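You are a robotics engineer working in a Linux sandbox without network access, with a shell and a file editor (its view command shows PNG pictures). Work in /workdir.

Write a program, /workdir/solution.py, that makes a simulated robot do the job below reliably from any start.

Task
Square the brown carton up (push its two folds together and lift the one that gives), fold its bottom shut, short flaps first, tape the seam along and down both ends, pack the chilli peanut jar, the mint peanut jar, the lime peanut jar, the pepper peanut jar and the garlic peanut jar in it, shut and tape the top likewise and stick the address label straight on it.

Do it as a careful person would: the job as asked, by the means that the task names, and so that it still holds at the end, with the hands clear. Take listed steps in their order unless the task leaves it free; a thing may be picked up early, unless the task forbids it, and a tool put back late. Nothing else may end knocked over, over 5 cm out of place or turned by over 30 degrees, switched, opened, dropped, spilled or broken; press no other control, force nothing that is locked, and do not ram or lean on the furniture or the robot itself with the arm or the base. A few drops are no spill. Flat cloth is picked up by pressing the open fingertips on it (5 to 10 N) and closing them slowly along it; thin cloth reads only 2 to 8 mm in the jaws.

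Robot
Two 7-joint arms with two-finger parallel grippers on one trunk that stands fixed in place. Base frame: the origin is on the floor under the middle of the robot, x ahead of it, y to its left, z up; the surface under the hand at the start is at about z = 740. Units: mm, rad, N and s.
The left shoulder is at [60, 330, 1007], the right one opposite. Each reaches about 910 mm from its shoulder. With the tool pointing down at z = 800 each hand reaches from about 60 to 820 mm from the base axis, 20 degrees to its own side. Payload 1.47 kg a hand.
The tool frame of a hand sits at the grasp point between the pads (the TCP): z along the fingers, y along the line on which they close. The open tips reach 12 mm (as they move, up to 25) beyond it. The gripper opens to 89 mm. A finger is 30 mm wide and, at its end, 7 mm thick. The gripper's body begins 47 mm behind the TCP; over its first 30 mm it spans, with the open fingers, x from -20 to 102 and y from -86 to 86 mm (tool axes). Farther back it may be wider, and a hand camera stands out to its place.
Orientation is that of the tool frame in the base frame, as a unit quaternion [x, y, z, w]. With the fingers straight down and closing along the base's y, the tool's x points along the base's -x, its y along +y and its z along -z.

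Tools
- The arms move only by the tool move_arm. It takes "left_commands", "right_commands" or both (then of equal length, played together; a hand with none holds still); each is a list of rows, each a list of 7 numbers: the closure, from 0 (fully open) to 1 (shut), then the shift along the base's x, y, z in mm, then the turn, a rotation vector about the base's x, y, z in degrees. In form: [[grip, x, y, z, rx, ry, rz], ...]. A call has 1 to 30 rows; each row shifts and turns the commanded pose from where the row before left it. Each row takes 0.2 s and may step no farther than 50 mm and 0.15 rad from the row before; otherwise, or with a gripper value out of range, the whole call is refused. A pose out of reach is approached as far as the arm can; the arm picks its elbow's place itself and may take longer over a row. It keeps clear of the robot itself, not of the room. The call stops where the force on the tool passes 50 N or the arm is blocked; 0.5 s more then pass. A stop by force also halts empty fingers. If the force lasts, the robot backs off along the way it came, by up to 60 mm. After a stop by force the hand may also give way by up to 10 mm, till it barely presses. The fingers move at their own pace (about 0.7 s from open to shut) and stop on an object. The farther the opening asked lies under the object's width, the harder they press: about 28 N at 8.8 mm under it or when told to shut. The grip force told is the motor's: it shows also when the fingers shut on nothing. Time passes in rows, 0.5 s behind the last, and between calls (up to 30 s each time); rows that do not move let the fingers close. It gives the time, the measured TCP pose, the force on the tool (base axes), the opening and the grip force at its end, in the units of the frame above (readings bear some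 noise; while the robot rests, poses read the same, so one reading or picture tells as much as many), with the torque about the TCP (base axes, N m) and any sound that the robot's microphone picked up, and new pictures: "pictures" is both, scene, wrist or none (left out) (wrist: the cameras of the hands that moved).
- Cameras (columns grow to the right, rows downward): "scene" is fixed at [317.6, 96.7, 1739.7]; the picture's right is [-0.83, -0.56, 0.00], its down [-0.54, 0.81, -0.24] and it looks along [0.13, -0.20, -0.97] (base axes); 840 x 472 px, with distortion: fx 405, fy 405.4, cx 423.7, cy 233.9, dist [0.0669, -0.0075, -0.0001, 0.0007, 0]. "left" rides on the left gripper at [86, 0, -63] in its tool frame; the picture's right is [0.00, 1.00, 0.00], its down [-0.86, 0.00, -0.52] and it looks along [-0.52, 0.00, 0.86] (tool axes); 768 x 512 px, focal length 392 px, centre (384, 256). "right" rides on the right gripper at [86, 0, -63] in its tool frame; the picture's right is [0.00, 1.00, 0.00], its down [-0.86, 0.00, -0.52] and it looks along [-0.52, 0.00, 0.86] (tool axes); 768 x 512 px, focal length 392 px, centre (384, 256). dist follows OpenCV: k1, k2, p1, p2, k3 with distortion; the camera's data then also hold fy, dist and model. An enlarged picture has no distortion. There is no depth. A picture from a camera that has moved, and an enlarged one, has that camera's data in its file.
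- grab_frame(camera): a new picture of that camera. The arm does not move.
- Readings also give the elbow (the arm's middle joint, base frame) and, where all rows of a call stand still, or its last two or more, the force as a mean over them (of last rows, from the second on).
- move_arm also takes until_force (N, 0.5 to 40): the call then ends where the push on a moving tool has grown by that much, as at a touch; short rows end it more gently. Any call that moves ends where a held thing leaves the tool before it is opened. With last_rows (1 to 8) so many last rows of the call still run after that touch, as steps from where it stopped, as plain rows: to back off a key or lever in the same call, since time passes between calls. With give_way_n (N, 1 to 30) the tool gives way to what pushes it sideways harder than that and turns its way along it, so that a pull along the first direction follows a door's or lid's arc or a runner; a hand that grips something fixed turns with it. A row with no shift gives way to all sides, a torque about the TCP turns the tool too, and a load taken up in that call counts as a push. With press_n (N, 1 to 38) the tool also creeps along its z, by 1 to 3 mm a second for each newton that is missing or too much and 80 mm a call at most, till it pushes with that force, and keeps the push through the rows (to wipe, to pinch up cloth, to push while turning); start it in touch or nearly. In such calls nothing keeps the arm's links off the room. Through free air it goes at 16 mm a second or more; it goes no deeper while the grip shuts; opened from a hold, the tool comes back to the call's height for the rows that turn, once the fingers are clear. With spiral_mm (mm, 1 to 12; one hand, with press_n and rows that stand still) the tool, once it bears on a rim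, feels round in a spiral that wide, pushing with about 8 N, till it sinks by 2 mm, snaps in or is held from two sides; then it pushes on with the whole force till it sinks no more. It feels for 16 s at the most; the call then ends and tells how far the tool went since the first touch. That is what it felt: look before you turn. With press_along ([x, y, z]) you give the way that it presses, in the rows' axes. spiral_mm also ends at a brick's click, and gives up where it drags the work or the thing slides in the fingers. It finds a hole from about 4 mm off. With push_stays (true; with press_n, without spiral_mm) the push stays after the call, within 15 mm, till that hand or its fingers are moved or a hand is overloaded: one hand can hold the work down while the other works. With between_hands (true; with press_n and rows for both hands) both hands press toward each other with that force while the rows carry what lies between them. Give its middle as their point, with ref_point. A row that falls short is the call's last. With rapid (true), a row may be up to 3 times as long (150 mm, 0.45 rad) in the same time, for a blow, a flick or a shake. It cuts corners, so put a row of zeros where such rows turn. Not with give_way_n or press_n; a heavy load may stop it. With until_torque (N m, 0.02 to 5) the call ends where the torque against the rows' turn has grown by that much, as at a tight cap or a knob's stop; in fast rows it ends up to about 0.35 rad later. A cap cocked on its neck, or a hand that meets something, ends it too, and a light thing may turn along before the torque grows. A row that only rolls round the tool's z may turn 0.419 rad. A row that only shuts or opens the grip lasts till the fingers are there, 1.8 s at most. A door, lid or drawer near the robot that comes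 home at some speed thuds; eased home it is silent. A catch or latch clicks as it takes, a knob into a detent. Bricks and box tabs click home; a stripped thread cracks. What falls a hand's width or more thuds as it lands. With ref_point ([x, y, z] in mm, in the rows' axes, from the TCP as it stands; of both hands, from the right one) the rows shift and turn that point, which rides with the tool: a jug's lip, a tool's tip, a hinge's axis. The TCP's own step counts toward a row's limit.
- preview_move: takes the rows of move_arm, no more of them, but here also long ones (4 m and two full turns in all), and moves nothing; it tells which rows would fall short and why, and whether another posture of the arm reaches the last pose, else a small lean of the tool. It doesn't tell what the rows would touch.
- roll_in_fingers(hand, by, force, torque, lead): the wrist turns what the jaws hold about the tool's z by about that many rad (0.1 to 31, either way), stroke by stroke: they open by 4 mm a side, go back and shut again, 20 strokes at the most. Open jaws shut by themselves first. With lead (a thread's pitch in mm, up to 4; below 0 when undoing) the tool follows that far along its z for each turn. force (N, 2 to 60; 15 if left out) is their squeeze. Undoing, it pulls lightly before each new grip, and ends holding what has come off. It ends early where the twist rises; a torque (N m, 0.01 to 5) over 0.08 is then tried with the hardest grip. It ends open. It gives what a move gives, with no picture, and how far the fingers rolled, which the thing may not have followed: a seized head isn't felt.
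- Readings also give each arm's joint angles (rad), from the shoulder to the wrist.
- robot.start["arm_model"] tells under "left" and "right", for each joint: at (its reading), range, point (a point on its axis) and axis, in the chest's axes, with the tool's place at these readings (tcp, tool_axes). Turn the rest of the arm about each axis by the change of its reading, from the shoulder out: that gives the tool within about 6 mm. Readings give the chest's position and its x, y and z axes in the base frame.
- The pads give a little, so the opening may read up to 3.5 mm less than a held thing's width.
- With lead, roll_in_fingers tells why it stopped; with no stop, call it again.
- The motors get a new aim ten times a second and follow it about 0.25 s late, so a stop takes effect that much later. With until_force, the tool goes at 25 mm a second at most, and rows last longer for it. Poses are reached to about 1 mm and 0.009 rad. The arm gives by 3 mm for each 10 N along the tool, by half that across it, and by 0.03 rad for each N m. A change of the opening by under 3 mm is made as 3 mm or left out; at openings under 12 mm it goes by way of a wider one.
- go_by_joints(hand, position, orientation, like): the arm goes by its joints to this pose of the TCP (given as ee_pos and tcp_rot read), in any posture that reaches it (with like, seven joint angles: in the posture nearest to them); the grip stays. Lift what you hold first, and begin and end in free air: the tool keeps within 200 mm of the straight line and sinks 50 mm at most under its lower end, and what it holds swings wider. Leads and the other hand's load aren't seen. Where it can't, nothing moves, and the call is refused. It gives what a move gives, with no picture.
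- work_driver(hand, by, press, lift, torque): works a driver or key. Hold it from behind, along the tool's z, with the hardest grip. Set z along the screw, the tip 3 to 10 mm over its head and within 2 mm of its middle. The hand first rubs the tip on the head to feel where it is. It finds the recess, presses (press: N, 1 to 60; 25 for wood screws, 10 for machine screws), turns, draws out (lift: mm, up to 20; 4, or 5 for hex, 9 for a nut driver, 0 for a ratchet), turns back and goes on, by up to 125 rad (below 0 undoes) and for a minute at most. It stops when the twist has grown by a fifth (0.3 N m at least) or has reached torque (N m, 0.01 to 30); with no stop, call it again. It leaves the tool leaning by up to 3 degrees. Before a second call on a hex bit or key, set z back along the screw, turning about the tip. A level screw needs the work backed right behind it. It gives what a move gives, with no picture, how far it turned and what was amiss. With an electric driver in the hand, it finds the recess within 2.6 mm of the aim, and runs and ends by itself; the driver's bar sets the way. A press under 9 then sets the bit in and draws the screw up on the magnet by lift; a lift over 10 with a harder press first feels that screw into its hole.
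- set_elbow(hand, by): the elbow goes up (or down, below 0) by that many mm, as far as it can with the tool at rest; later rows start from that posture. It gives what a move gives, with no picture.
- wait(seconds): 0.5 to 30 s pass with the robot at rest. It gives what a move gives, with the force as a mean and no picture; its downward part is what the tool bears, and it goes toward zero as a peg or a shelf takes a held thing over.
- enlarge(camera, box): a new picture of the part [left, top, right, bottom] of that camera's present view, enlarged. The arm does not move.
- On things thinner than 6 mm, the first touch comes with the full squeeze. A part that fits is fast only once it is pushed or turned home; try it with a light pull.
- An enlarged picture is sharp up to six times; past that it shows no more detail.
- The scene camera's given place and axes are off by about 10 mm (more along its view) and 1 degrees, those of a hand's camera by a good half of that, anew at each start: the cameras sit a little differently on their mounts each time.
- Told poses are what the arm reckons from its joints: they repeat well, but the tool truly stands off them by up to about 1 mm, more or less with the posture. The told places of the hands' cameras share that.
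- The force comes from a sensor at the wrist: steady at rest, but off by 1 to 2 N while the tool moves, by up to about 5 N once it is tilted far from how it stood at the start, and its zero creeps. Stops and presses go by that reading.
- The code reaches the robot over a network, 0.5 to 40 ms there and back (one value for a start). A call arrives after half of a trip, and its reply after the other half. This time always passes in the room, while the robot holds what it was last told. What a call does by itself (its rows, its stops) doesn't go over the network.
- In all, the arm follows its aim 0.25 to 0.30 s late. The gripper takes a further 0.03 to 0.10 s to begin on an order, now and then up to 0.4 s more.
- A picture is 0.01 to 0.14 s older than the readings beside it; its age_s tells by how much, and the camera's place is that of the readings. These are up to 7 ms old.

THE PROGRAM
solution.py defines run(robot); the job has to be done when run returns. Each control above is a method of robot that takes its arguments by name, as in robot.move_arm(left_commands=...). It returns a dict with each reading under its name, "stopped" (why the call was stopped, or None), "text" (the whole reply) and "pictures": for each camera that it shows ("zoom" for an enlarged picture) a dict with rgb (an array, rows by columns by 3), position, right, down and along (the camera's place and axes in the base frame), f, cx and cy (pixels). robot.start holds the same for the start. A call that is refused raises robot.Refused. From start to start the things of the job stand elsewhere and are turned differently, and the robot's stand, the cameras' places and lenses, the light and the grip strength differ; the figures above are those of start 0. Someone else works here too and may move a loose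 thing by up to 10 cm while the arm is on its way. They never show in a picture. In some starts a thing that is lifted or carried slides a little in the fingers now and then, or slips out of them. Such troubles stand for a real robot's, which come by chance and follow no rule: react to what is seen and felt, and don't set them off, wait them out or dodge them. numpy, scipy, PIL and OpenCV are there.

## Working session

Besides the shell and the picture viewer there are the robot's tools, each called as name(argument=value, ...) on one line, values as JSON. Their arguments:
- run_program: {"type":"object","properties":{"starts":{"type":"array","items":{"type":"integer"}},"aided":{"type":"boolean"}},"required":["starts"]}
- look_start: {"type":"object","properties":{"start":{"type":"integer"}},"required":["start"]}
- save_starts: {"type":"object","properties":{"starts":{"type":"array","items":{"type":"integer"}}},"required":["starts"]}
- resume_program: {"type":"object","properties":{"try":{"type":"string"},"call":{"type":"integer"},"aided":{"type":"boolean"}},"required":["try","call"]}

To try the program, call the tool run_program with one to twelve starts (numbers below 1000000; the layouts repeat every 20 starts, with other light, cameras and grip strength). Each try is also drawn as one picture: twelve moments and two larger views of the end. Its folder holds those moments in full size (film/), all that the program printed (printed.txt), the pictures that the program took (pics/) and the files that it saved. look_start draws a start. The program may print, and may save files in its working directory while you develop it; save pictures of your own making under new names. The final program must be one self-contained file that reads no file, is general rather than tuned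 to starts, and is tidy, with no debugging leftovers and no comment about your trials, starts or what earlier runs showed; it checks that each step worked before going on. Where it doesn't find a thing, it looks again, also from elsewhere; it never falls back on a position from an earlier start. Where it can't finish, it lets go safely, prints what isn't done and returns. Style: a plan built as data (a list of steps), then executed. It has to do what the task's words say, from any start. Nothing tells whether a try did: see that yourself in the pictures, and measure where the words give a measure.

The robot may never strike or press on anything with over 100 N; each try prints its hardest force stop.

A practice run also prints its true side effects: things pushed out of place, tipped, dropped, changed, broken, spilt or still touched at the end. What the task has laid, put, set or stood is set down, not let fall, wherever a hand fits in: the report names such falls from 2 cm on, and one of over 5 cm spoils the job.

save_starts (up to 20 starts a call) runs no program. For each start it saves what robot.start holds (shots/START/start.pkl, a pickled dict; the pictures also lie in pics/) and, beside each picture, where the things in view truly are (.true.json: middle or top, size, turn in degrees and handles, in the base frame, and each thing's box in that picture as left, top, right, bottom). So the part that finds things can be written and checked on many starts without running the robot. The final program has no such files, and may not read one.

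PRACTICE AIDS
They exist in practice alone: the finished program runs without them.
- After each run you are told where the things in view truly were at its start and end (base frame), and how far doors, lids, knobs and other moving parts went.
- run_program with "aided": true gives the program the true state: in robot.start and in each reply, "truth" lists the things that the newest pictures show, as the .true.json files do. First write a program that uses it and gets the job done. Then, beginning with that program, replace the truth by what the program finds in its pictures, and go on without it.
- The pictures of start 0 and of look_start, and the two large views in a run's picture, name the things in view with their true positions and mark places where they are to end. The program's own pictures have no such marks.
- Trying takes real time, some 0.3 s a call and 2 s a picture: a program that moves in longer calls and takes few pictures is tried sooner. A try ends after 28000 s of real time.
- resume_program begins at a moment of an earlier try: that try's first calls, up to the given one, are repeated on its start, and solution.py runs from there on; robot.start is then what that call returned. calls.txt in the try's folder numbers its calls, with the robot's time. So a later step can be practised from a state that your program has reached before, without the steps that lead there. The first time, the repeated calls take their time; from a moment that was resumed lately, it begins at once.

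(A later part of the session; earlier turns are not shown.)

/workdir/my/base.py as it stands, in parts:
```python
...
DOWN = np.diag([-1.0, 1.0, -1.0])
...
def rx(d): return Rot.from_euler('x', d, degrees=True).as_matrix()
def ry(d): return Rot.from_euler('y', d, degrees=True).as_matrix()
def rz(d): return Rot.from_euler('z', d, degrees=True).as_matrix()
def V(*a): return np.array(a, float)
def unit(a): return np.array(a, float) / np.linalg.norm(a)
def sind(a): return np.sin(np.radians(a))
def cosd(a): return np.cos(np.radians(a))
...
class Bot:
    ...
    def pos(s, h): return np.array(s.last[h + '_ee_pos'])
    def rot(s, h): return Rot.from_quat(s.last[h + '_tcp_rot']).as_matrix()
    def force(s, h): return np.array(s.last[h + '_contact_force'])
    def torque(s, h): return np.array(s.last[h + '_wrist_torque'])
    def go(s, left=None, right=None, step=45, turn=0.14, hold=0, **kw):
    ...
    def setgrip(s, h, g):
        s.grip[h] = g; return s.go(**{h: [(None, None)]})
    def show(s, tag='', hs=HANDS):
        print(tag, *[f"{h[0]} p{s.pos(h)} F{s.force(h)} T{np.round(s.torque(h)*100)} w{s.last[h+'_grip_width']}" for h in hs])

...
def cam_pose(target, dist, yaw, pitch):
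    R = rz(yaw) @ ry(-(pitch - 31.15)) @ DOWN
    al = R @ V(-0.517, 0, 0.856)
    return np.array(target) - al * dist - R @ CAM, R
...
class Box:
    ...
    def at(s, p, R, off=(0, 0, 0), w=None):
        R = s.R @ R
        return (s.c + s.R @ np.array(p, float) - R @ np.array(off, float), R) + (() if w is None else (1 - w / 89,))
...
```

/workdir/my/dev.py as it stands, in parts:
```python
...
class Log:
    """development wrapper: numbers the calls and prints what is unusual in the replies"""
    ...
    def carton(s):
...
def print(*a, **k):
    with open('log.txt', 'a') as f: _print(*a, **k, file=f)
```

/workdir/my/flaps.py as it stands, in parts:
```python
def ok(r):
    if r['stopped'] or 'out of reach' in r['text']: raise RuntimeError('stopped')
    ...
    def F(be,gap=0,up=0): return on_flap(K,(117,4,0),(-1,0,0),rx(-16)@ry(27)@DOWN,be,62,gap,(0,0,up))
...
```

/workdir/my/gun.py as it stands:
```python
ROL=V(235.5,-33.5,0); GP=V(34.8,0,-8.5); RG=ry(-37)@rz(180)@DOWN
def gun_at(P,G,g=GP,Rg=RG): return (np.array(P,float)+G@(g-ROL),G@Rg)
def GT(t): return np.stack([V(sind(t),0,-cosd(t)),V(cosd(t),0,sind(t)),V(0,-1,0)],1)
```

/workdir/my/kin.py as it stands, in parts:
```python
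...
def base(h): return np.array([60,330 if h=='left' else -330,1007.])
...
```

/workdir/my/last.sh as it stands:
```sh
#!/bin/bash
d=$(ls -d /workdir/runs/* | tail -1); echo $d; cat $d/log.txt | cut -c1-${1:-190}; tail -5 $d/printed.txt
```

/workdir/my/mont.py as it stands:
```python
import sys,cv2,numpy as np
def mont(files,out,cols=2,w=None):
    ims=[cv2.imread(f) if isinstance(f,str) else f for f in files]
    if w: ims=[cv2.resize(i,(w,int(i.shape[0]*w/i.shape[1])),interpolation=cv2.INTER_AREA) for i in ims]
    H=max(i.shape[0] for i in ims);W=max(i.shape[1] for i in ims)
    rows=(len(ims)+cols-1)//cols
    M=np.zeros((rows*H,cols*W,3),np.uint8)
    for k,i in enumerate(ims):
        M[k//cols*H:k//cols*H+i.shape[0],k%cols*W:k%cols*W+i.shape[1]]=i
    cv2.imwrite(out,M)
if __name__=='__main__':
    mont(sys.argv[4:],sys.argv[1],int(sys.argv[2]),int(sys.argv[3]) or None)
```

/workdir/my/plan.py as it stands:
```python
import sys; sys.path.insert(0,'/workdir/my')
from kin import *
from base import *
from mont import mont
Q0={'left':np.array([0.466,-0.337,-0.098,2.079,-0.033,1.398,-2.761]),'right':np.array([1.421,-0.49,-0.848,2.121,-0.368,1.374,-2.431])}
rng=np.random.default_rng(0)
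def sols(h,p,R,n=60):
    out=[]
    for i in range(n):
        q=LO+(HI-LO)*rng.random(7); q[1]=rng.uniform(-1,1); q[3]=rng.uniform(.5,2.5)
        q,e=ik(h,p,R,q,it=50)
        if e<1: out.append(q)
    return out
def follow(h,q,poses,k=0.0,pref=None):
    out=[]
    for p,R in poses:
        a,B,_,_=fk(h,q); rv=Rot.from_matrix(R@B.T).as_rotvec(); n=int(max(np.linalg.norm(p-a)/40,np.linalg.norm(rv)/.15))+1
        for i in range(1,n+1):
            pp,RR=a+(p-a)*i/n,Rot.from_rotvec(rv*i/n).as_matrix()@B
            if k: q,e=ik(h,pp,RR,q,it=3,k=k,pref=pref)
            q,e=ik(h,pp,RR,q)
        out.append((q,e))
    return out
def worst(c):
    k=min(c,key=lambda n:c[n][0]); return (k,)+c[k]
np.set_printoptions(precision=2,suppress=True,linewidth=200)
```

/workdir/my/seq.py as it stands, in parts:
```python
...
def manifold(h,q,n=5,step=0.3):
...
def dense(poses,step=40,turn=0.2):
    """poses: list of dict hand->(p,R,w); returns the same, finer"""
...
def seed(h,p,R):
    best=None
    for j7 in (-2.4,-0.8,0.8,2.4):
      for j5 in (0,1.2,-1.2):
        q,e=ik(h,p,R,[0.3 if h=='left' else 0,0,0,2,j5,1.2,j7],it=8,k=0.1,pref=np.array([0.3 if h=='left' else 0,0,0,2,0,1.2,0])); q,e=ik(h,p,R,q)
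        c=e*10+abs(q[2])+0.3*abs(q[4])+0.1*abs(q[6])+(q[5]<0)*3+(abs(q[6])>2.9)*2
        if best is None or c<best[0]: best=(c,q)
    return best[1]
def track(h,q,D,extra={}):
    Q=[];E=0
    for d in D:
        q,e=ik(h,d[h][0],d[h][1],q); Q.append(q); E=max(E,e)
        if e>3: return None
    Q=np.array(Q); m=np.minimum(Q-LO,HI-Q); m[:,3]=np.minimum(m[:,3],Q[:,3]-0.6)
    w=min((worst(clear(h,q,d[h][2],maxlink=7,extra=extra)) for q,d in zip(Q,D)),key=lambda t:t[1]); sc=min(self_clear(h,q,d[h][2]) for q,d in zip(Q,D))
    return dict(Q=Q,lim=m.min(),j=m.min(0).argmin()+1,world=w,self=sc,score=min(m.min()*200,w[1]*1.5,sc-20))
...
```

View /workdir/runs/037_start15/film.png

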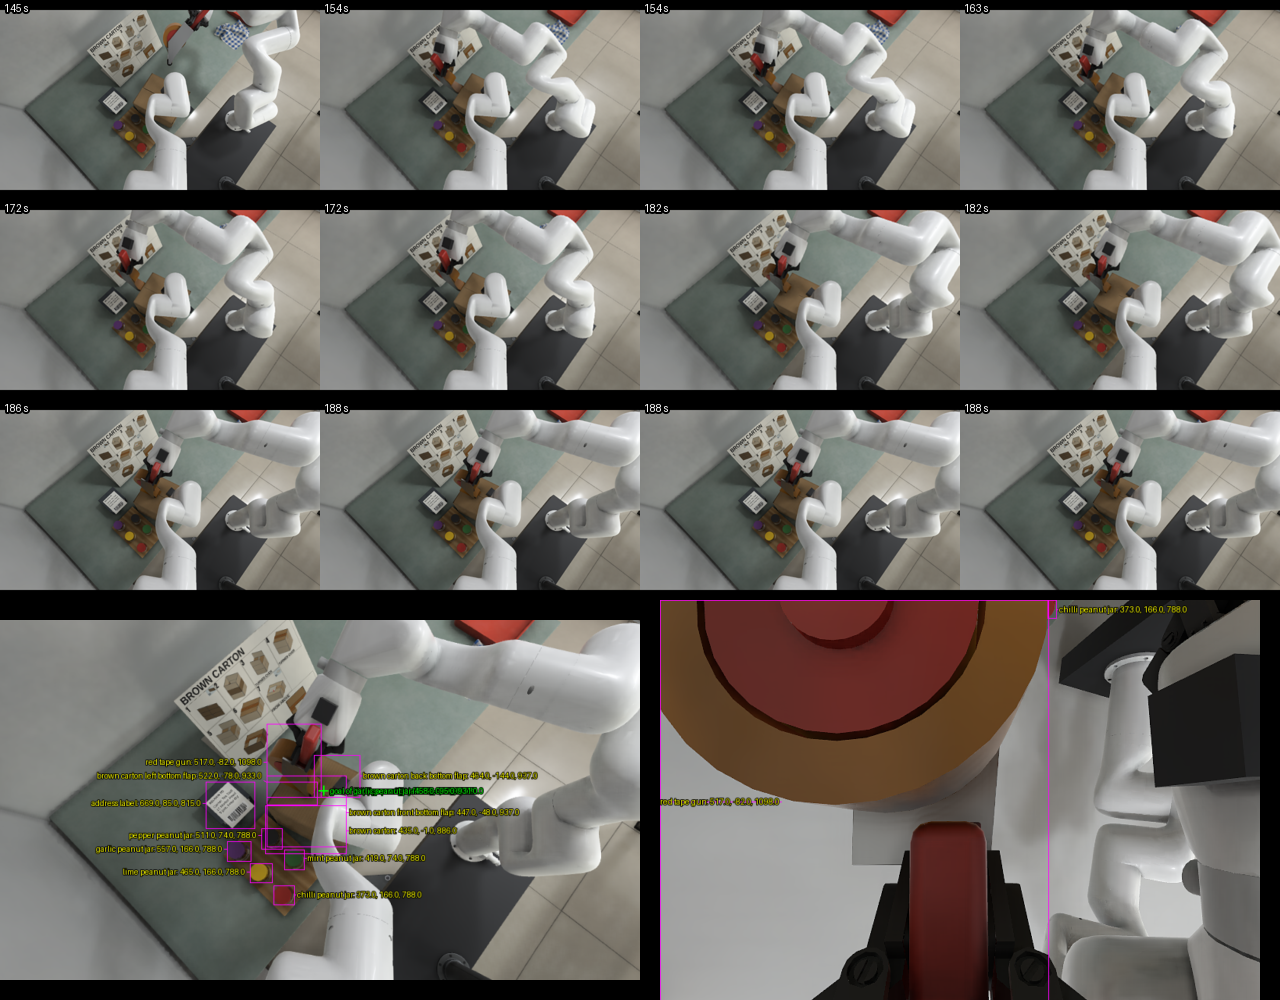

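```bash
cd /workdir; tail -4 runs/037_start15/calls.txt; cat >> my/gun.py <<'EOF'
def pressed(K,x,z,t,fu=0,fz=0,y=0):
    l=GT(t)@(ROL-GP); l[1]=0; n=unit(np.cross(l,V(0,1,0))); F=V(fu,0,fz); d=1.5*(F@n)*n+0.55*F
    return gun_at(K.c+K.R@V(x-d[0],y,z-d[2]),K.R@GT(t))
EOF
cat my/flaps.py my/gun.py - <<'EOF' | my/mk.sh 037_start15 123
def run(robot):
    robot=Log(robot)
    b = Bot(robot)
    b.grip={'left':0.505,'right':1}
    def look(c='scene'): robot.grab_frame(camera=c); robot.carton()
    K=Box((457,-97,933.5),14)
    def GF(*a): return pressed(K,*a)
    f0=V(0.6,0.7,-3.0)
    def sh(tag): print(tag,'F',K.R.T@(b.force('right')-f0),'T',np.round(100*K.R.T@(b.torque('right'))),'w',b.last['right_grip_width'],'left',b.force('left'))
    try:
        p=b.cmd['left'][0]
        Rl=rx(-35)@rz(90)@DOWN
        ok(b.go(left=[(p+V(0,0,25),None),K.at((-30,65,45),rx(-25)@DOWN,(0,0,24.5),0),K.at((30,65,35),Rl,(0,0,24.5),0),K.at((30,65,-3),Rl,(15,0,24.5),0)],step=10,hold=2)); sh('left aside'); look('left')
        for x,t in ((20,13),(-10,15),(-50,18),(-100,25),(-118,30)):
            ok(b.go(right=[GF(x,17,t,0,7)],step=8,turn=0.04)); sh(x)
        look(); look('left')
        for a in (112,135,157,180):
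            f=np.interp(a,[90,135,180],[7,5.5,5])
            ok(b.go(right=[GF(-118.6+12*cosd(a),5+12*sind(a),np.interp(a,[90,180],[30,50]),f*cosd(a),f*sind(a))],step=4,turn=0.04)); sh(a)
        for z in (-15,-35,-55):
            ok(b.go(right=[GF(-130.6,z,50,-5,0)],step=5)); sh(z)
        look()
        for t in (46,42,38,34,30):
            ok(b.go(right=[GF(-130.6,-55,t,-5,0)],step=5,turn=0.03)); sh(t)
        look()
    except RuntimeError: b.show('STOP'); look()
EOF
```

```text
121 185.6 s grab_frame
122 185.6 s grab_frame
123 187.5 s move_arm
124 187.5 s grab_frame
call 1: pair 11.0 links (7, 8) row 21
call 13: right limit 0.07 j4 row 4
call 14: right limit 0.01 j4 row 3; right self 12.92 row 3
call 15: right limit 0.01 j4 row 3; right self -13.01 row 3
call 16: right limit 0.0 j4 row 0; right self -25.73 row 3; right mast -19.0 link 2 row 3
call 18: right limit 0.03 j4 row 0; right mast -19.0 link 2 row 0; right self -18.97 row 0
call 19: right mast -19.0 link 2 row 0; right self 2.28 row 0
call 20: right mast -19.0 link 2 row 0
call 21: right mast -17.0 link 2 row 0
call 22: right mast -12.0 link 2 row 0
dry ok 23 calls 31 s {'left': array([ 0.6, -0. ,  0. ,  2.3,  0.8,  0.5, -1.4]), 'right': array([-1.1, -1.4,  0.5,  2.8,  1.4,  2.4,  0.6])}
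```

```bash
cd /workdir; cat my/flaps.py my/gun.py - <<'EOF' | my/mk.sh 037_start15 120
def run(robot):
    robot=Log(robot)
    b = Bot(robot)
    b.grip={'left':0.505,'right':1}
    def look(c='scene'): robot.grab_frame(camera=c); robot.carton()
    K=Box((457,-97,933.5),14)
    def GF(*a): return pressed(K,*a)
    f0=V(0.6,0.7,-3.0)
    def sh(tag): print(tag,'F',K.R.T@(b.force('right')-f0),'T',np.round(100*K.R.T@(b.torque('right'))),'w',b.last['right_grip_width'],'left',b.force('left'))
    try:
        p,R=b.cmd['left']; p=p+V(0,0,-5); K0=K; K=Box((520,-110,933.5),28); Q=K.R@K0.R.T
        ok(b.go(left=[(p,R),(K.c+Q@(p-K0.c),Q@R)],right=[pressed(K0,45,17,11,0,8),GF(45,17,11,0,8)],step=6,turn=0.03,hold=2)); sh('dragged'); look()
        p=b.cmd['left'][0]
        b.go(left=[(p+V(0,0,10),None)]); b.go(right=[GF(45,17,11,0,8)]); p=b.cmd['left'][0]
        Rl=rx(-35)@rz(90)@DOWN
        ok(b.go(left=[(p+V(0,0,25),None),K.at((-50,85,45),rx(-35)@DOWN,(0,0,24.5),0),K.at((-30,70,35),Rl,(0,0,24.5),0),K.at((-30,70,-3),Rl,(15,0,24.5),0)],step=10,hold=2)); sh('left aside'); look('left')
        for x,t in ((20,13),(-10,15),(-50,18),(-100,25),(-118,30)):
            ok(b.go(right=[GF(x,17,t,0,7)],step=8,turn=0.04)); sh(x)
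        look(); look('left')
    except RuntimeError: b.show('STOP'); look()
EOF
```

```text
call 5: pair 52.0 links (5, 8) row 1
dry ok 14 calls 21 s {'left': array([ 0.6, -0. ,  0.2,  2.4,  0.7,  0.3, -0.9]), 'right': array([ 0.4, -0.6, -0.5,  2.4,  0.7,  1.5,  0.7])}
```

resume_program(try="037_start15", call=120, aided=true)

```text
start 15: the program ran to its end; ended at 209 s after 14 calls; force stops 0; side effects: carton front bottom is still touched; tape gun is still touched; picture: runs/038_start15/film.png
truly, at the start (base frame, mm): brown carton middle [475.0, -125.0, 742.0], turned -90.0 degrees; chilli peanut jar middle [373.0, 166.0, 788.0], turned -99.0 degrees; brown carton inside top [430.0, -125.0, 838.0], turned -90.0 degrees; mint peanut jar middle [419.0, 74.0, 788.0], turned -90.0 degrees; lime peanut jar middle [465.0, 166.0, 788.0], turned -81.0 degrees; pepper peanut jar middle [511.0, 74.0, 788.0], turned -99.0 degrees; garlic peanut jar middle [557.0, 166.0, 788.0], turned -90.0 degrees; address label middle [669.0, 85.0, 815.0], turned -90.0 degrees; brown carton left bottom flap middle [380.0, -105.0, 749.0], turned to 0.0 degrees (shut 90.0, open 0.0); brown carton front bottom flap middle [376.0, -125.0, 742.0], turned to 0.0 degrees (shut 90.0, open 0.0); brown carton left wall middle [475.0, -105.0, 749.0], turned to 2.0 degrees (shut 90.0, open 0.0); jar board middle [465.0, 120.0, 745.0], turned -90.0 degrees; brown carton back bottom flap middle [376.0, -315.0, 752.0], turned to 0.0 degrees (shut 90.0, open 0.0); brown carton back wall middle [475.0, -315.0, 752.0], turned to 178.0 degrees (shut 90.0, open 0.0); brown carton left top flap middle [570.0, -105.0, 749.0], turned to 0.0 degrees (shut 90.0, open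 0.0); brown carton front top flap middle [574.0, -125.0, 742.0], turned to 0.0 degrees (shut 90.0, open 0.0)
truly, at the end (base frame, mm): brown carton middle [440.0, -14.0, 886.0], turned -162.0 degrees; chilli peanut jar middle [373.0, 166.0, 788.0], turned -99.0 degrees; brown carton inside top [471.0, -106.0, 931.0], turned -162.0 degrees; lime peanut jar middle [465.0, 166.0, 788.0], turned -81.0 degrees; pepper peanut jar middle [511.0, 74.0, 788.0], turned -99.0 degrees; garlic peanut jar middle [557.0, 166.0, 788.0], turned -90.0 degrees; address label middle [669.0, 85.0, 815.0], turned -90.0 degrees; brown carton front bottom flap middle [455.0, -60.0, 937.0], turned to 90.3 degrees (shut 90.0, open 0.0); red tape gun middle [386.0, -179.0, 1098.0], turned 28.0 degrees; brown carton left bottom flap middle [532.0, -84.0, 933.0], turned to 90.0 degrees (shut 90.0, open 0.0); brown carton right bottom flap middle [403.0, -130.0, 933.0], turned to 90.0 degrees (shut 90.0, open 0.0); brown carton back bottom flap middle [480.0, -154.0, 937.0], turned to 90.2 degrees (shut 90.0, open 0.0); brown carton left wall middle [579.0, -70.0, 886.0], turned to 88.0 degrees (shut 90.0, open 0.0); brown carton right wall middle [357.0, -144.0, 886.0], turned to 88.0 degrees (shut 90.0, open 0.0); brown carton front top flap middle [440.0, -14.0, 788.0], turned to 0.4 degrees (shut 90.0, open 0.0); jar board middle [465.0, 120.0, 745.0], turned -90.0 degrees
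truly, parts that move: brown carton left bottom flap turns from 90 (shut) to 0 (open) degrees: 0 at the start, 0 to 90 on the way, 90 at the end; brown carton front bottom flap turns from 90 (shut) to 0 (open) degrees: 0 at the start, 0 to 90.3 on the way, 90.3 at the end; brown carton left wall turns from 90 (shut) to 0 (open) degrees: 2 at the start, 2 to 88 on the way, 88 at the end; brown carton back bottom flap turns from 90 (shut) to 0 (open) degrees: 0 at the start, 0 to 90.2 on the way, 90.2 at the end; brown carton back wall turns from 90 (shut) to 0 (open) degrees: 178 at the start, 92 to 178 on the way, 92 at the end; brown carton left top flap turns from 90 (shut) to 0 (open) degrees: 0 at the start, 0 to 0 on the way, 0 at the end; brown carton front top flap turns from 90 (shut) to 0 (open) degrees: 0 at the start, 0 to 0.5 on the way, 0.4 at the end; brown carton right bottom flap turns from 90 (shut) to 0 (open) degrees: 90 at the start, 90 to 90 on the way, 90 at the end
```

```bash
cd /workdir; my/last.sh 250; d=$(ls -d runs/* | tail -1); ls $d/pics; tail -5 $d/calls.txt; python3 my/mont.py my/a.png 2 768 $d/pics/*.png
```

```text
/workdir/runs/038_start15
   [1 move_arm] heard: rip, rip
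dragged F [-1.2  0.3 12.1] T [ 7. 41.  8.] w 21.9 left [-3.9 -0.8  7.1]
   carton [445.0, -29.0, 885.0] yaw -162.0 tilt 91 inside [476.0, -121.0, 929.0] yaw -162.0  Bb=90 Fb=90 Lb=90 Rb=90 Bw=92 Lw=88 Rw=88 | gun [576.0, -79.0, 1096.0] yaw 24.0 tilt 89 h [[547.0, -94.0, 1186.0]]
   [3 move_arm] stopped in row 1 (left hand): the held thing left the tool; the commanded pose is now the measured one
left aside F [0.3 0.2 4.7] T [-10.  13.  10.] w 21.9 left [-5.  -3.4 33.5]
   carton [440.0, -15.0, 886.0] yaw -162.0 tilt 90 inside [471.0, -106.0, 931.0] yaw -162.0  Bb=90 Fb=90 Lb=90 Rb=90 Ft=0 Lw=88 Rw=88 | gun [576.0, -79.0, 1098.0] yaw 27.0 tilt 90 h [[547.0, -95.0, 1187.0]]
20 F [ 0.  -0.4  3.6] T [-16.  23.  10.] w 21.9 left [-5.1 -3.  33.7]
-10 F [ 0.1 -0.3  3.1] T [-10.  12.   7.] w 21.9 left [-5.3 -2.6 33.6]
-50 F [ 0.9 -0.   6.3] T [-11.  -1.  12.] w 21.9 left [-4.9 -2.5 33.8]
   [11 move_arm] heard: snap
-100 F [ 0.8 -0.4  7.7] T [-13. -22.   8.] w 21.9 left [-5.2 -2.7 34. ]
-118 F [ 0.2 -0.3  7.3] T [-17. -21.   8.] w 21.9 left [-5.2 -2.5 34. ]
   carton [440.0, -14.0, 886.0] yaw -162.0 tilt 90 inside [471.0, -106.0, 931.0] yaw -162.0  Bb=90 Fb=90 Lb=90 Rb=90 Ft=0 Lw=88 Rw=88 | gun [386.0, -179.0, 1098.0] yaw 28.0 tilt 90 h [[332.0, -208.0, 1170.0]]
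   carton [440.0, -14.0, 886.0] yaw -162.0 tilt 90 inside [471.0, -106.0, 931.0] yaw -162.0  Bb=90 Fb=90 Lb=90 Rb=90 Ft=0 Lw=88 Rw=88 | gun [386.0, -179.0, 1098.0] yaw 28.0 tilt 90 h [[331.0, -208.0, 1170.0]]
157_scene.json
157_scene.png
162_left.json
162_left.png
169_scene.json
169_scene.png
170_left.json
170_left.png
130 204.3 s move_arm
131 206.9 s move_arm
132 208.4 s move_arm
133 208.5 s grab_frame
134 208.5 s grab_frame
```

View /workdir/my/a.png

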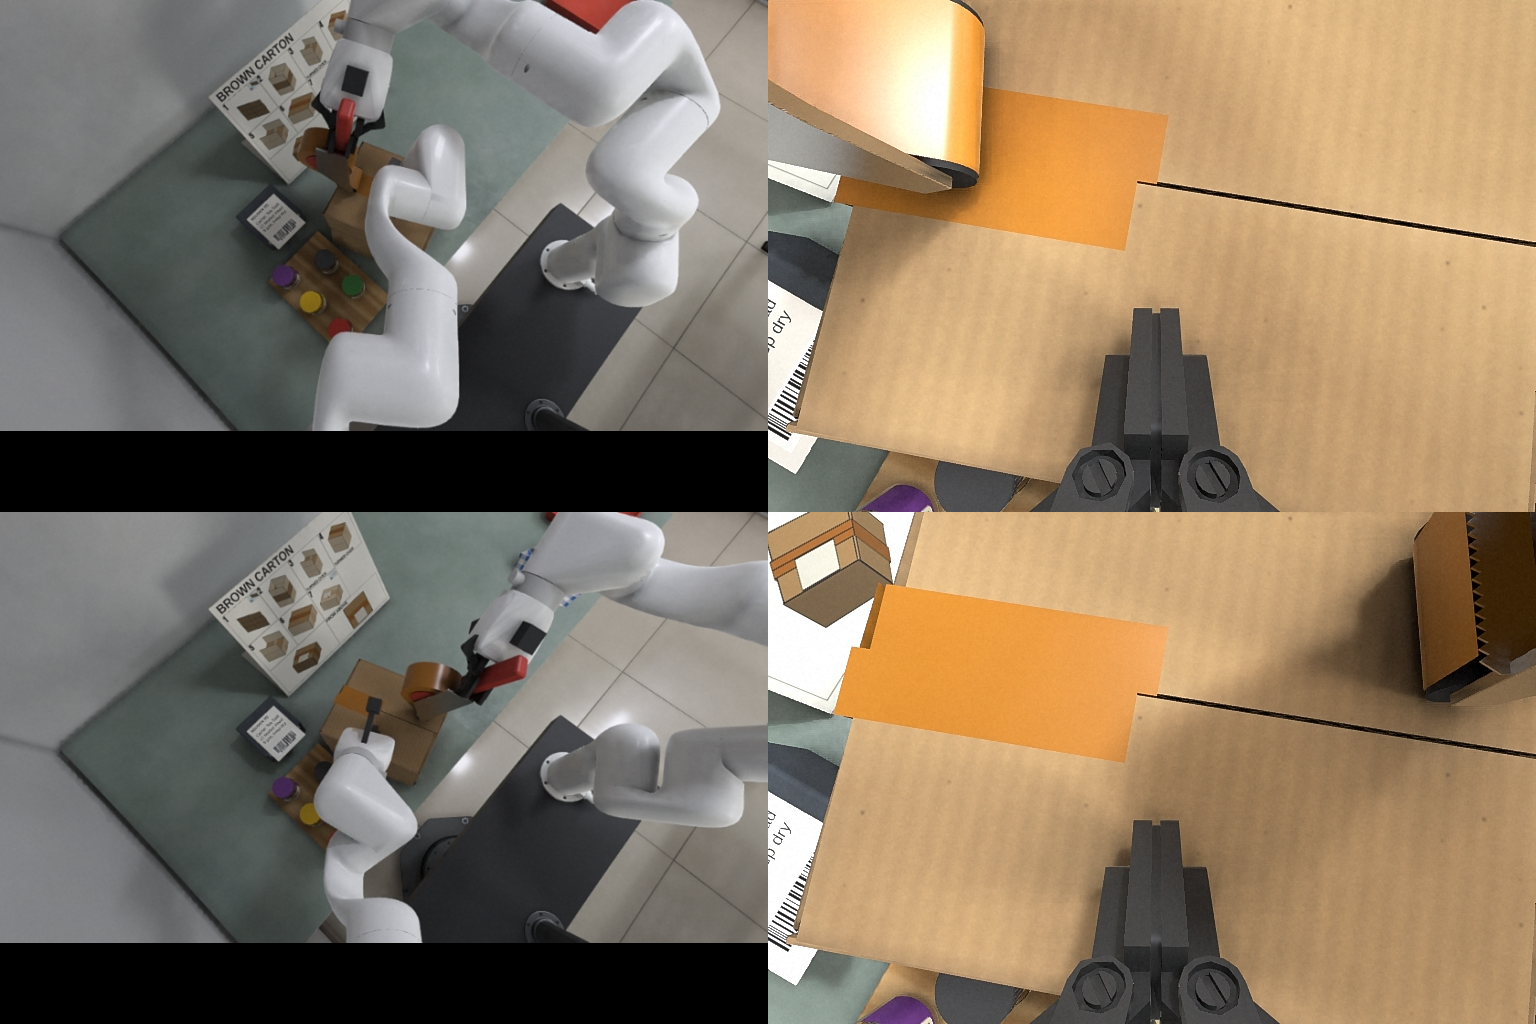

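```bash
cd /workdir; cat > my/t7.py <<'EOF'
from seq import *
def scan(c,yaw,Rg,g):
    K=Box(c,yaw)
    G=lambda x,z,t,y=0: gun_at(K.c+K.R@V(x,y,z),K.R@GT(t),g,Rg)+(22,)
    P=[G(150,-70,-6),G(122,5,-4),G(40,17,10),G(-120,17,25),G(-123,-5,50),G(-123,-65,52),G(-130,-65,33),G(-160,20,25)]
    wd=[np.linalg.norm(p-247*R[:,2]-base('right')) for p,R,w in P]
    if max(wd)>700 or min(wd)<170: return f'wrist {min(wd):.0f}-{max(wd):.0f}'
    D=dense([dict(right=p) for p in P],70,0.3)
    T=sorted([t for t in (track('right',q,D) for q in manifold('right',seed('right',*D[0]['right'][:2]),step=0.4,n=3)) if t],key=lambda t:-t['score'])
    if not T: return 'none'
    t=T[0]; return f"{t['score']:4.0f} w{min(wd):.0f}-{max(wd):.0f} lim {t['lim']:.2f} j{t['j']} self {t['self']:.0f} {t['world']} {np.round(t['Q'][0][[2,6]],1)}"
import sys
al,spin=float(sys.argv[1]),float(sys.argv[2]); Rg=ry(-al)@rz(spin)@DOWN
for yaw in eval(sys.argv[3]):
    for c in eval(sys.argv[4]):
        print(al,spin,yaw,c,scan(c+(933.5,),yaw,Rg,GP),'|',scan(c+(838,),yaw,Rg,GP),flush=True)
EOF
cd my; (python3 t7.py 32 0 "(-35,-45,-55)" "((470,-120),(520,-120),(470,-180),(520,-180))" > /tmp/o1 &
python3 t7.py 5 180 "(10,20,30,-45,-60)" "((440,-140),(480,-140),(440,-190),(480,-190))" > /tmp/o2; wait); cat /tmp/o1 /tmp/o2
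```

```text
32.0 0.0 -35 (470, -120)    5 w268-515 lim 0.22 j4 self 25 ('mast', 82, 5) [-0.9 -1.7] |   17 w226-488 lim 0.34 j5 self 37 ('mast', 20, 3) [ 0.  -1.9]
32.0 0.0 -35 (520, -120)   14 w274-560 lim 0.27 j4 self 34 ('mast', 93, 3) [-0.8 -1.7] |   56 w244-536 lim 0.28 j4 self 82 ('mast', 100, 5) [-0.9 -1.9]
32.0 0.0 -35 (470, -180)  -26 w215-526 lim 0.05 j4 self -6 ('mast', 114, 5) [-0.9 -1.8] |  -73 w172-501 lim 0.17 j4 self -53 ('mast', 68, 5) [-0.  -1.9]
32.0 0.0 -35 (520, -180)  -13 w220-572 lim 0.10 j4 self 7 ('mast', 143, 3) [-0.9 -1.7] |   19 w196-549 lim 0.10 j4 self 39 ('leaflet', 121, 7) [-0.8 -1.9]
32.0 0.0 -45 (470, -120)   47 w318-476 lim 0.39 j4 self 67 ('mast', 50, 3) [-1.  -1.6] |   52 w283-440 lim 0.26 j6 self 78 ('mast', 60, 5) [-0.9 -2. ]
32.0 0.0 -45 (520, -120)   57 w332-518 lim 0.44 j4 self 77 ('mast', 39, 3) [-0.9 -1.6] |   65 w299-488 lim 0.52 j4 self 85 ('mast', 52, 3) [-0.8 -1.9]
32.0 0.0 -45 (470, -180)    5 w270-487 lim 0.25 j4 self 25 ('mast', 91, 5) [-0.7 -1.7] |  -38 w227-455 lim 0.34 j4 self -18 ('mast', 49, 3) [ 0.5 -1.9]
32.0 0.0 -45 (520, -180)   20 w286-528 lim 0.28 j4 self 40 ('mast', 80, 3) [-0.9 -1.7] |   59 w247-502 lim 0.32 j4 self 79 ('jars', 95, 7) [-0.9 -1.9]
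32.0 0.0 -55 (470, -120)  -10 w372-437 lim 0.57 j4 self 86 ('mast', -7, 3) [-0.8 -1.5] |   63 w322-394 lim 0.31 j6 self 83 ('mast', 90, 5) [-0.6 -2. ]
32.0 0.0 -55 (520, -120)  -10 w386-478 lim 0.62 j4 self 85 ('mast', -7, 3) [-0.8 -1.6] |   65 w358-437 lim 0.72 j4 self 85 ('mast', 51, 2) [-0.9 -1.9]
32.0 0.0 -55 (470, -180)   48 w320-448 lim 0.40 j4 self 68 ('mast', 34, 3) [-0.9 -1.5] |   28 w286-407 lim 0.14 j6 self 65 ('mast', 91, 5) [-0.5 -2. ]
32.0 0.0 -55 (520, -180)   38 w337-488 lim 0.45 j4 self 80 ('mast', 25, 3) [-0.9 -1.6] |   65 w304-453 lim 0.50 j6 self 85 ('jars', 75, 7) [-0.9 -1.9]
5.0 180.0 10 (440, -140)   -3 w176-629 lim 0.04 j4 self 17 ('leaflet', 134, 5) [-0.1  1.2] |   -1 w179-625 lim 0.02 j4 self 19 ('leaflet', 101, 5) [-0.4  1. ]
5.0 180.0 10 (480, -140)   20 w211-669 lim 0.11 j4 self 40 ('leaflet', 99, 5) [-0.7  1.3] |   22 w214-665 lim 0.11 j4 self 43 ('leaflet', 63, 5) [-0.7  1.1]
5.0 180.0 10 (440, -190)   19 w207-632 lim 0.14 j4 self 39 ('leaflet', 134, 5) [-0.7  1.2] |   12 w209-628 lim 0.12 j4 self 32 ('leaflet', 101, 5) [-0.8  1. ]
5.0 180.0 10 (480, -190)   50 w237-671 lim 0.25 j4 self 77 ('leaflet', 99, 5) [-0.4  1.3] |   52 w240-668 lim 0.28 j4 self 72 ('leaflet', 63, 5) [-0.1  1.1]
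5.0 180.0 20 (440, -140)   45 w239-661 lim 0.24 j4 self 65 ('leaflet', 106, 5) [-0.9  1.3] |   40 w242-657 lim 0.28 j4 self 60 ('leaflet', 71, 5) [-0.4  1.1]
5.0 180.0 20 (480, -140) wrist 274-700 |   50 w276-697 lim 0.28 j4 self 76 ('leaflet', 33, 5) [0.1 1.2]
5.0 180.0 20 (440, -190)   36 w269-660 lim 0.42 j4 self 56 ('leaflet', 106, 5) [-0.3  1.2] |   36 w271-656 lim 0.41 j4 self 56 ('leaflet', 71, 5) [-0.4  1. ]
5.0 180.0 20 (480, -190)   43 w300-699 lim 0.21 j4 self 80 ('leaflet', 74, 5) [-0.6  1.4] |   50 w303-696 lim 0.26 j4 self 79 ('leaflet', 33, 5) [-0.1  1.2]
5.0 180.0 30 (440, -140)   62 w302-687 lim 0.33 j4 self 82 ('leaflet', 87, 5) [-0.3  1.3] |   63 w304-684 lim 0.37 j4 self 83 ('leaflet', 49, 5) [-0.3  1.1]
5.0 180.0 30 (480, -140) wrist 337-727 | wrist 339-723
5.0 180.0 30 (440, -190)   54 w330-683 lim 0.35 j4 self 74 ('leaflet', 87, 5) [-0.5  1.3] |   54 w332-679 lim 0.38 j4 self 74 ('leaflet', 49, 5) [-0.4  1.1]
5.0 180.0 30 (480, -190) wrist 363-722 | wrist 364-719
5.0 180.0 -45 (440, -140)   12 w199-386 lim 0.11 j5 self 32 ('mast', 35, 4) [-0.1  0.9] |   -5 w184-380 lim 0.09 j2 self 15 ('trunk', 50, 4) [-0.4  0.7]
5.0 180.0 -45 (480, -140)   22 w213-423 lim 0.13 j5 self 42 ('mast', 31, 4) [-0.4  0.9] |    5 w205-417 lim 0.03 j5 self 25 ('mast', 45, 3) [0.6 0.6]
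5.0 180.0 -45 (440, -190) wrist 155-405 | wrist 144-399
5.0 180.0 -45 (480, -190)  -13 w173-441 lim 0.02 j5 self 7 ('mast', 66, 4) [-0.7  1. ] | wrist 163-435
5.0 180.0 -60 (440, -140)  -45 w258-322 lim 0.39 j2 self 35 ('mast', -30, 3) [0.6 1. ] |  -69 w209-321 lim 0.03 j5 self 43 ('mast', -46, 3) [0.1 0.6]
5.0 180.0 -60 (480, -140)  -68 w289-344 lim 0.39 j2 self 62 ('mast', -45, 3) [0.7 0.9] |  -69 w246-336 lim 0.03 j5 self 70 ('mast', -46, 3) [-0.1  0.6]
5.0 180.0 -60 (440, -190)    4 w233-328 lim 0.36 j4 self 24 ('mast', 4, 3) [0.3 0.9] |   -8 w205-320 lim 0.02 j5 self 27 ('mast', -5, 3) [0.  0.6]
5.0 180.0 -60 (480, -190)  -18 w247-362 lim 0.32 j2 self 41 ('mast', -12, 3) [0.6 0.9] |  -28 w227-355 lim 0.02 j5 self 51 ('mast', -19, 3) [-0.2  0.6]
```

```bash
cd /workdir; cat my/flaps.py my/gun.py - <<'EOF' | my/mk.sh 15 0
def run(robot):
    robot=Log(robot)
    b = Bot(robot)
    def look(c='scene'): robot.grab_frame(camera=c); robot.carton()
    def fit():
        look('right')
        if 'red tape gun' not in robot.seen: look()
        if 'red tape gun' not in robot.seen: return
        t=robot.truth['red tape gun']; p=b.pos('right'); R=b.rot('right')
        h=R.T@(V(*t['handles'][0])-p); c=R.T@(V(*t['centre'])-p); v=c-h
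        al=np.degrees(np.arctan2(v[2],-v[0])); Rg=ry(-al)@DOWN
        print('   alpha %.1f'%al,'g',-Rg@h,'twist %.1f'%(np.degrees(np.arctan2((Rg@v)[1],(Rg@v)[0])-np.arctan2(17,94))),'force',b.last['right_finger_force'])
    try:
        ok(b.go(right=[cam_pose(V(500,-545,770),330,0,0)+(0.4,)],hold=2)); look('right')
        t=robot.truth.get('red tape gun',{'handles':[[411,-552,769]],'yaw':0}); H=V(*t['handles'][0]); G=rz(t['yaw'])
        R0=G@ry(-24)@DOWN; g0=H+G@V(45,0,1)
        ok(b.go(right=[(g0+V(-10,0,70),R0),(g0+V(0,0,15),R0)],hold=1)); b.show('above',['right']); look('right')
        ok(b.go(right=[(g0,R0)],step=5,hold=1)); b.show('at gun',['right'])
        b.setgrip('right',1); b.show('gripped',['right']); fit()
        for z in (15,40,100):
            ok(b.go(right=[(g0+V(0,0,z),R0)],step=8,hold=3)); b.show(z,['right']); fit()
        ok(b.go(right=[(g0+V(0,0,200),R0),(g0+V(0,60,230),rx(45)@R0),(g0+V(0,100,230),rx(90)@R0)],step=25,turn=0.1,hold=3)); b.show('rolled',['right']); fit()
    except RuntimeError: b.show('STOP'); look()
EOF
```

```text
call 1: right limit 0.0 j7 row 9; right jump -0.83 row 10; right self 12.66 row 10
call 3: right limit 0.03 j2 row 9
call 5: right limit 0.02 j2 row 3
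call 6: right limit 0.02 j2 row 0
call 9: right limit 0.02 j2 row 0
call 12: right limit 0.03 j2 row 0
call 15: right limit 0.05 j2 row 0
call 18: right limit 0.03 j2 row 22
dry ok 20 calls 19 s {'left': array([ 0.5, -0.5,  0. ,  2. ,  0. ,  1.6, -2.7]), 'right': array([ 1. , -2. , -1.5,  2.2, -0.5,  1.1, -2.8])}
```

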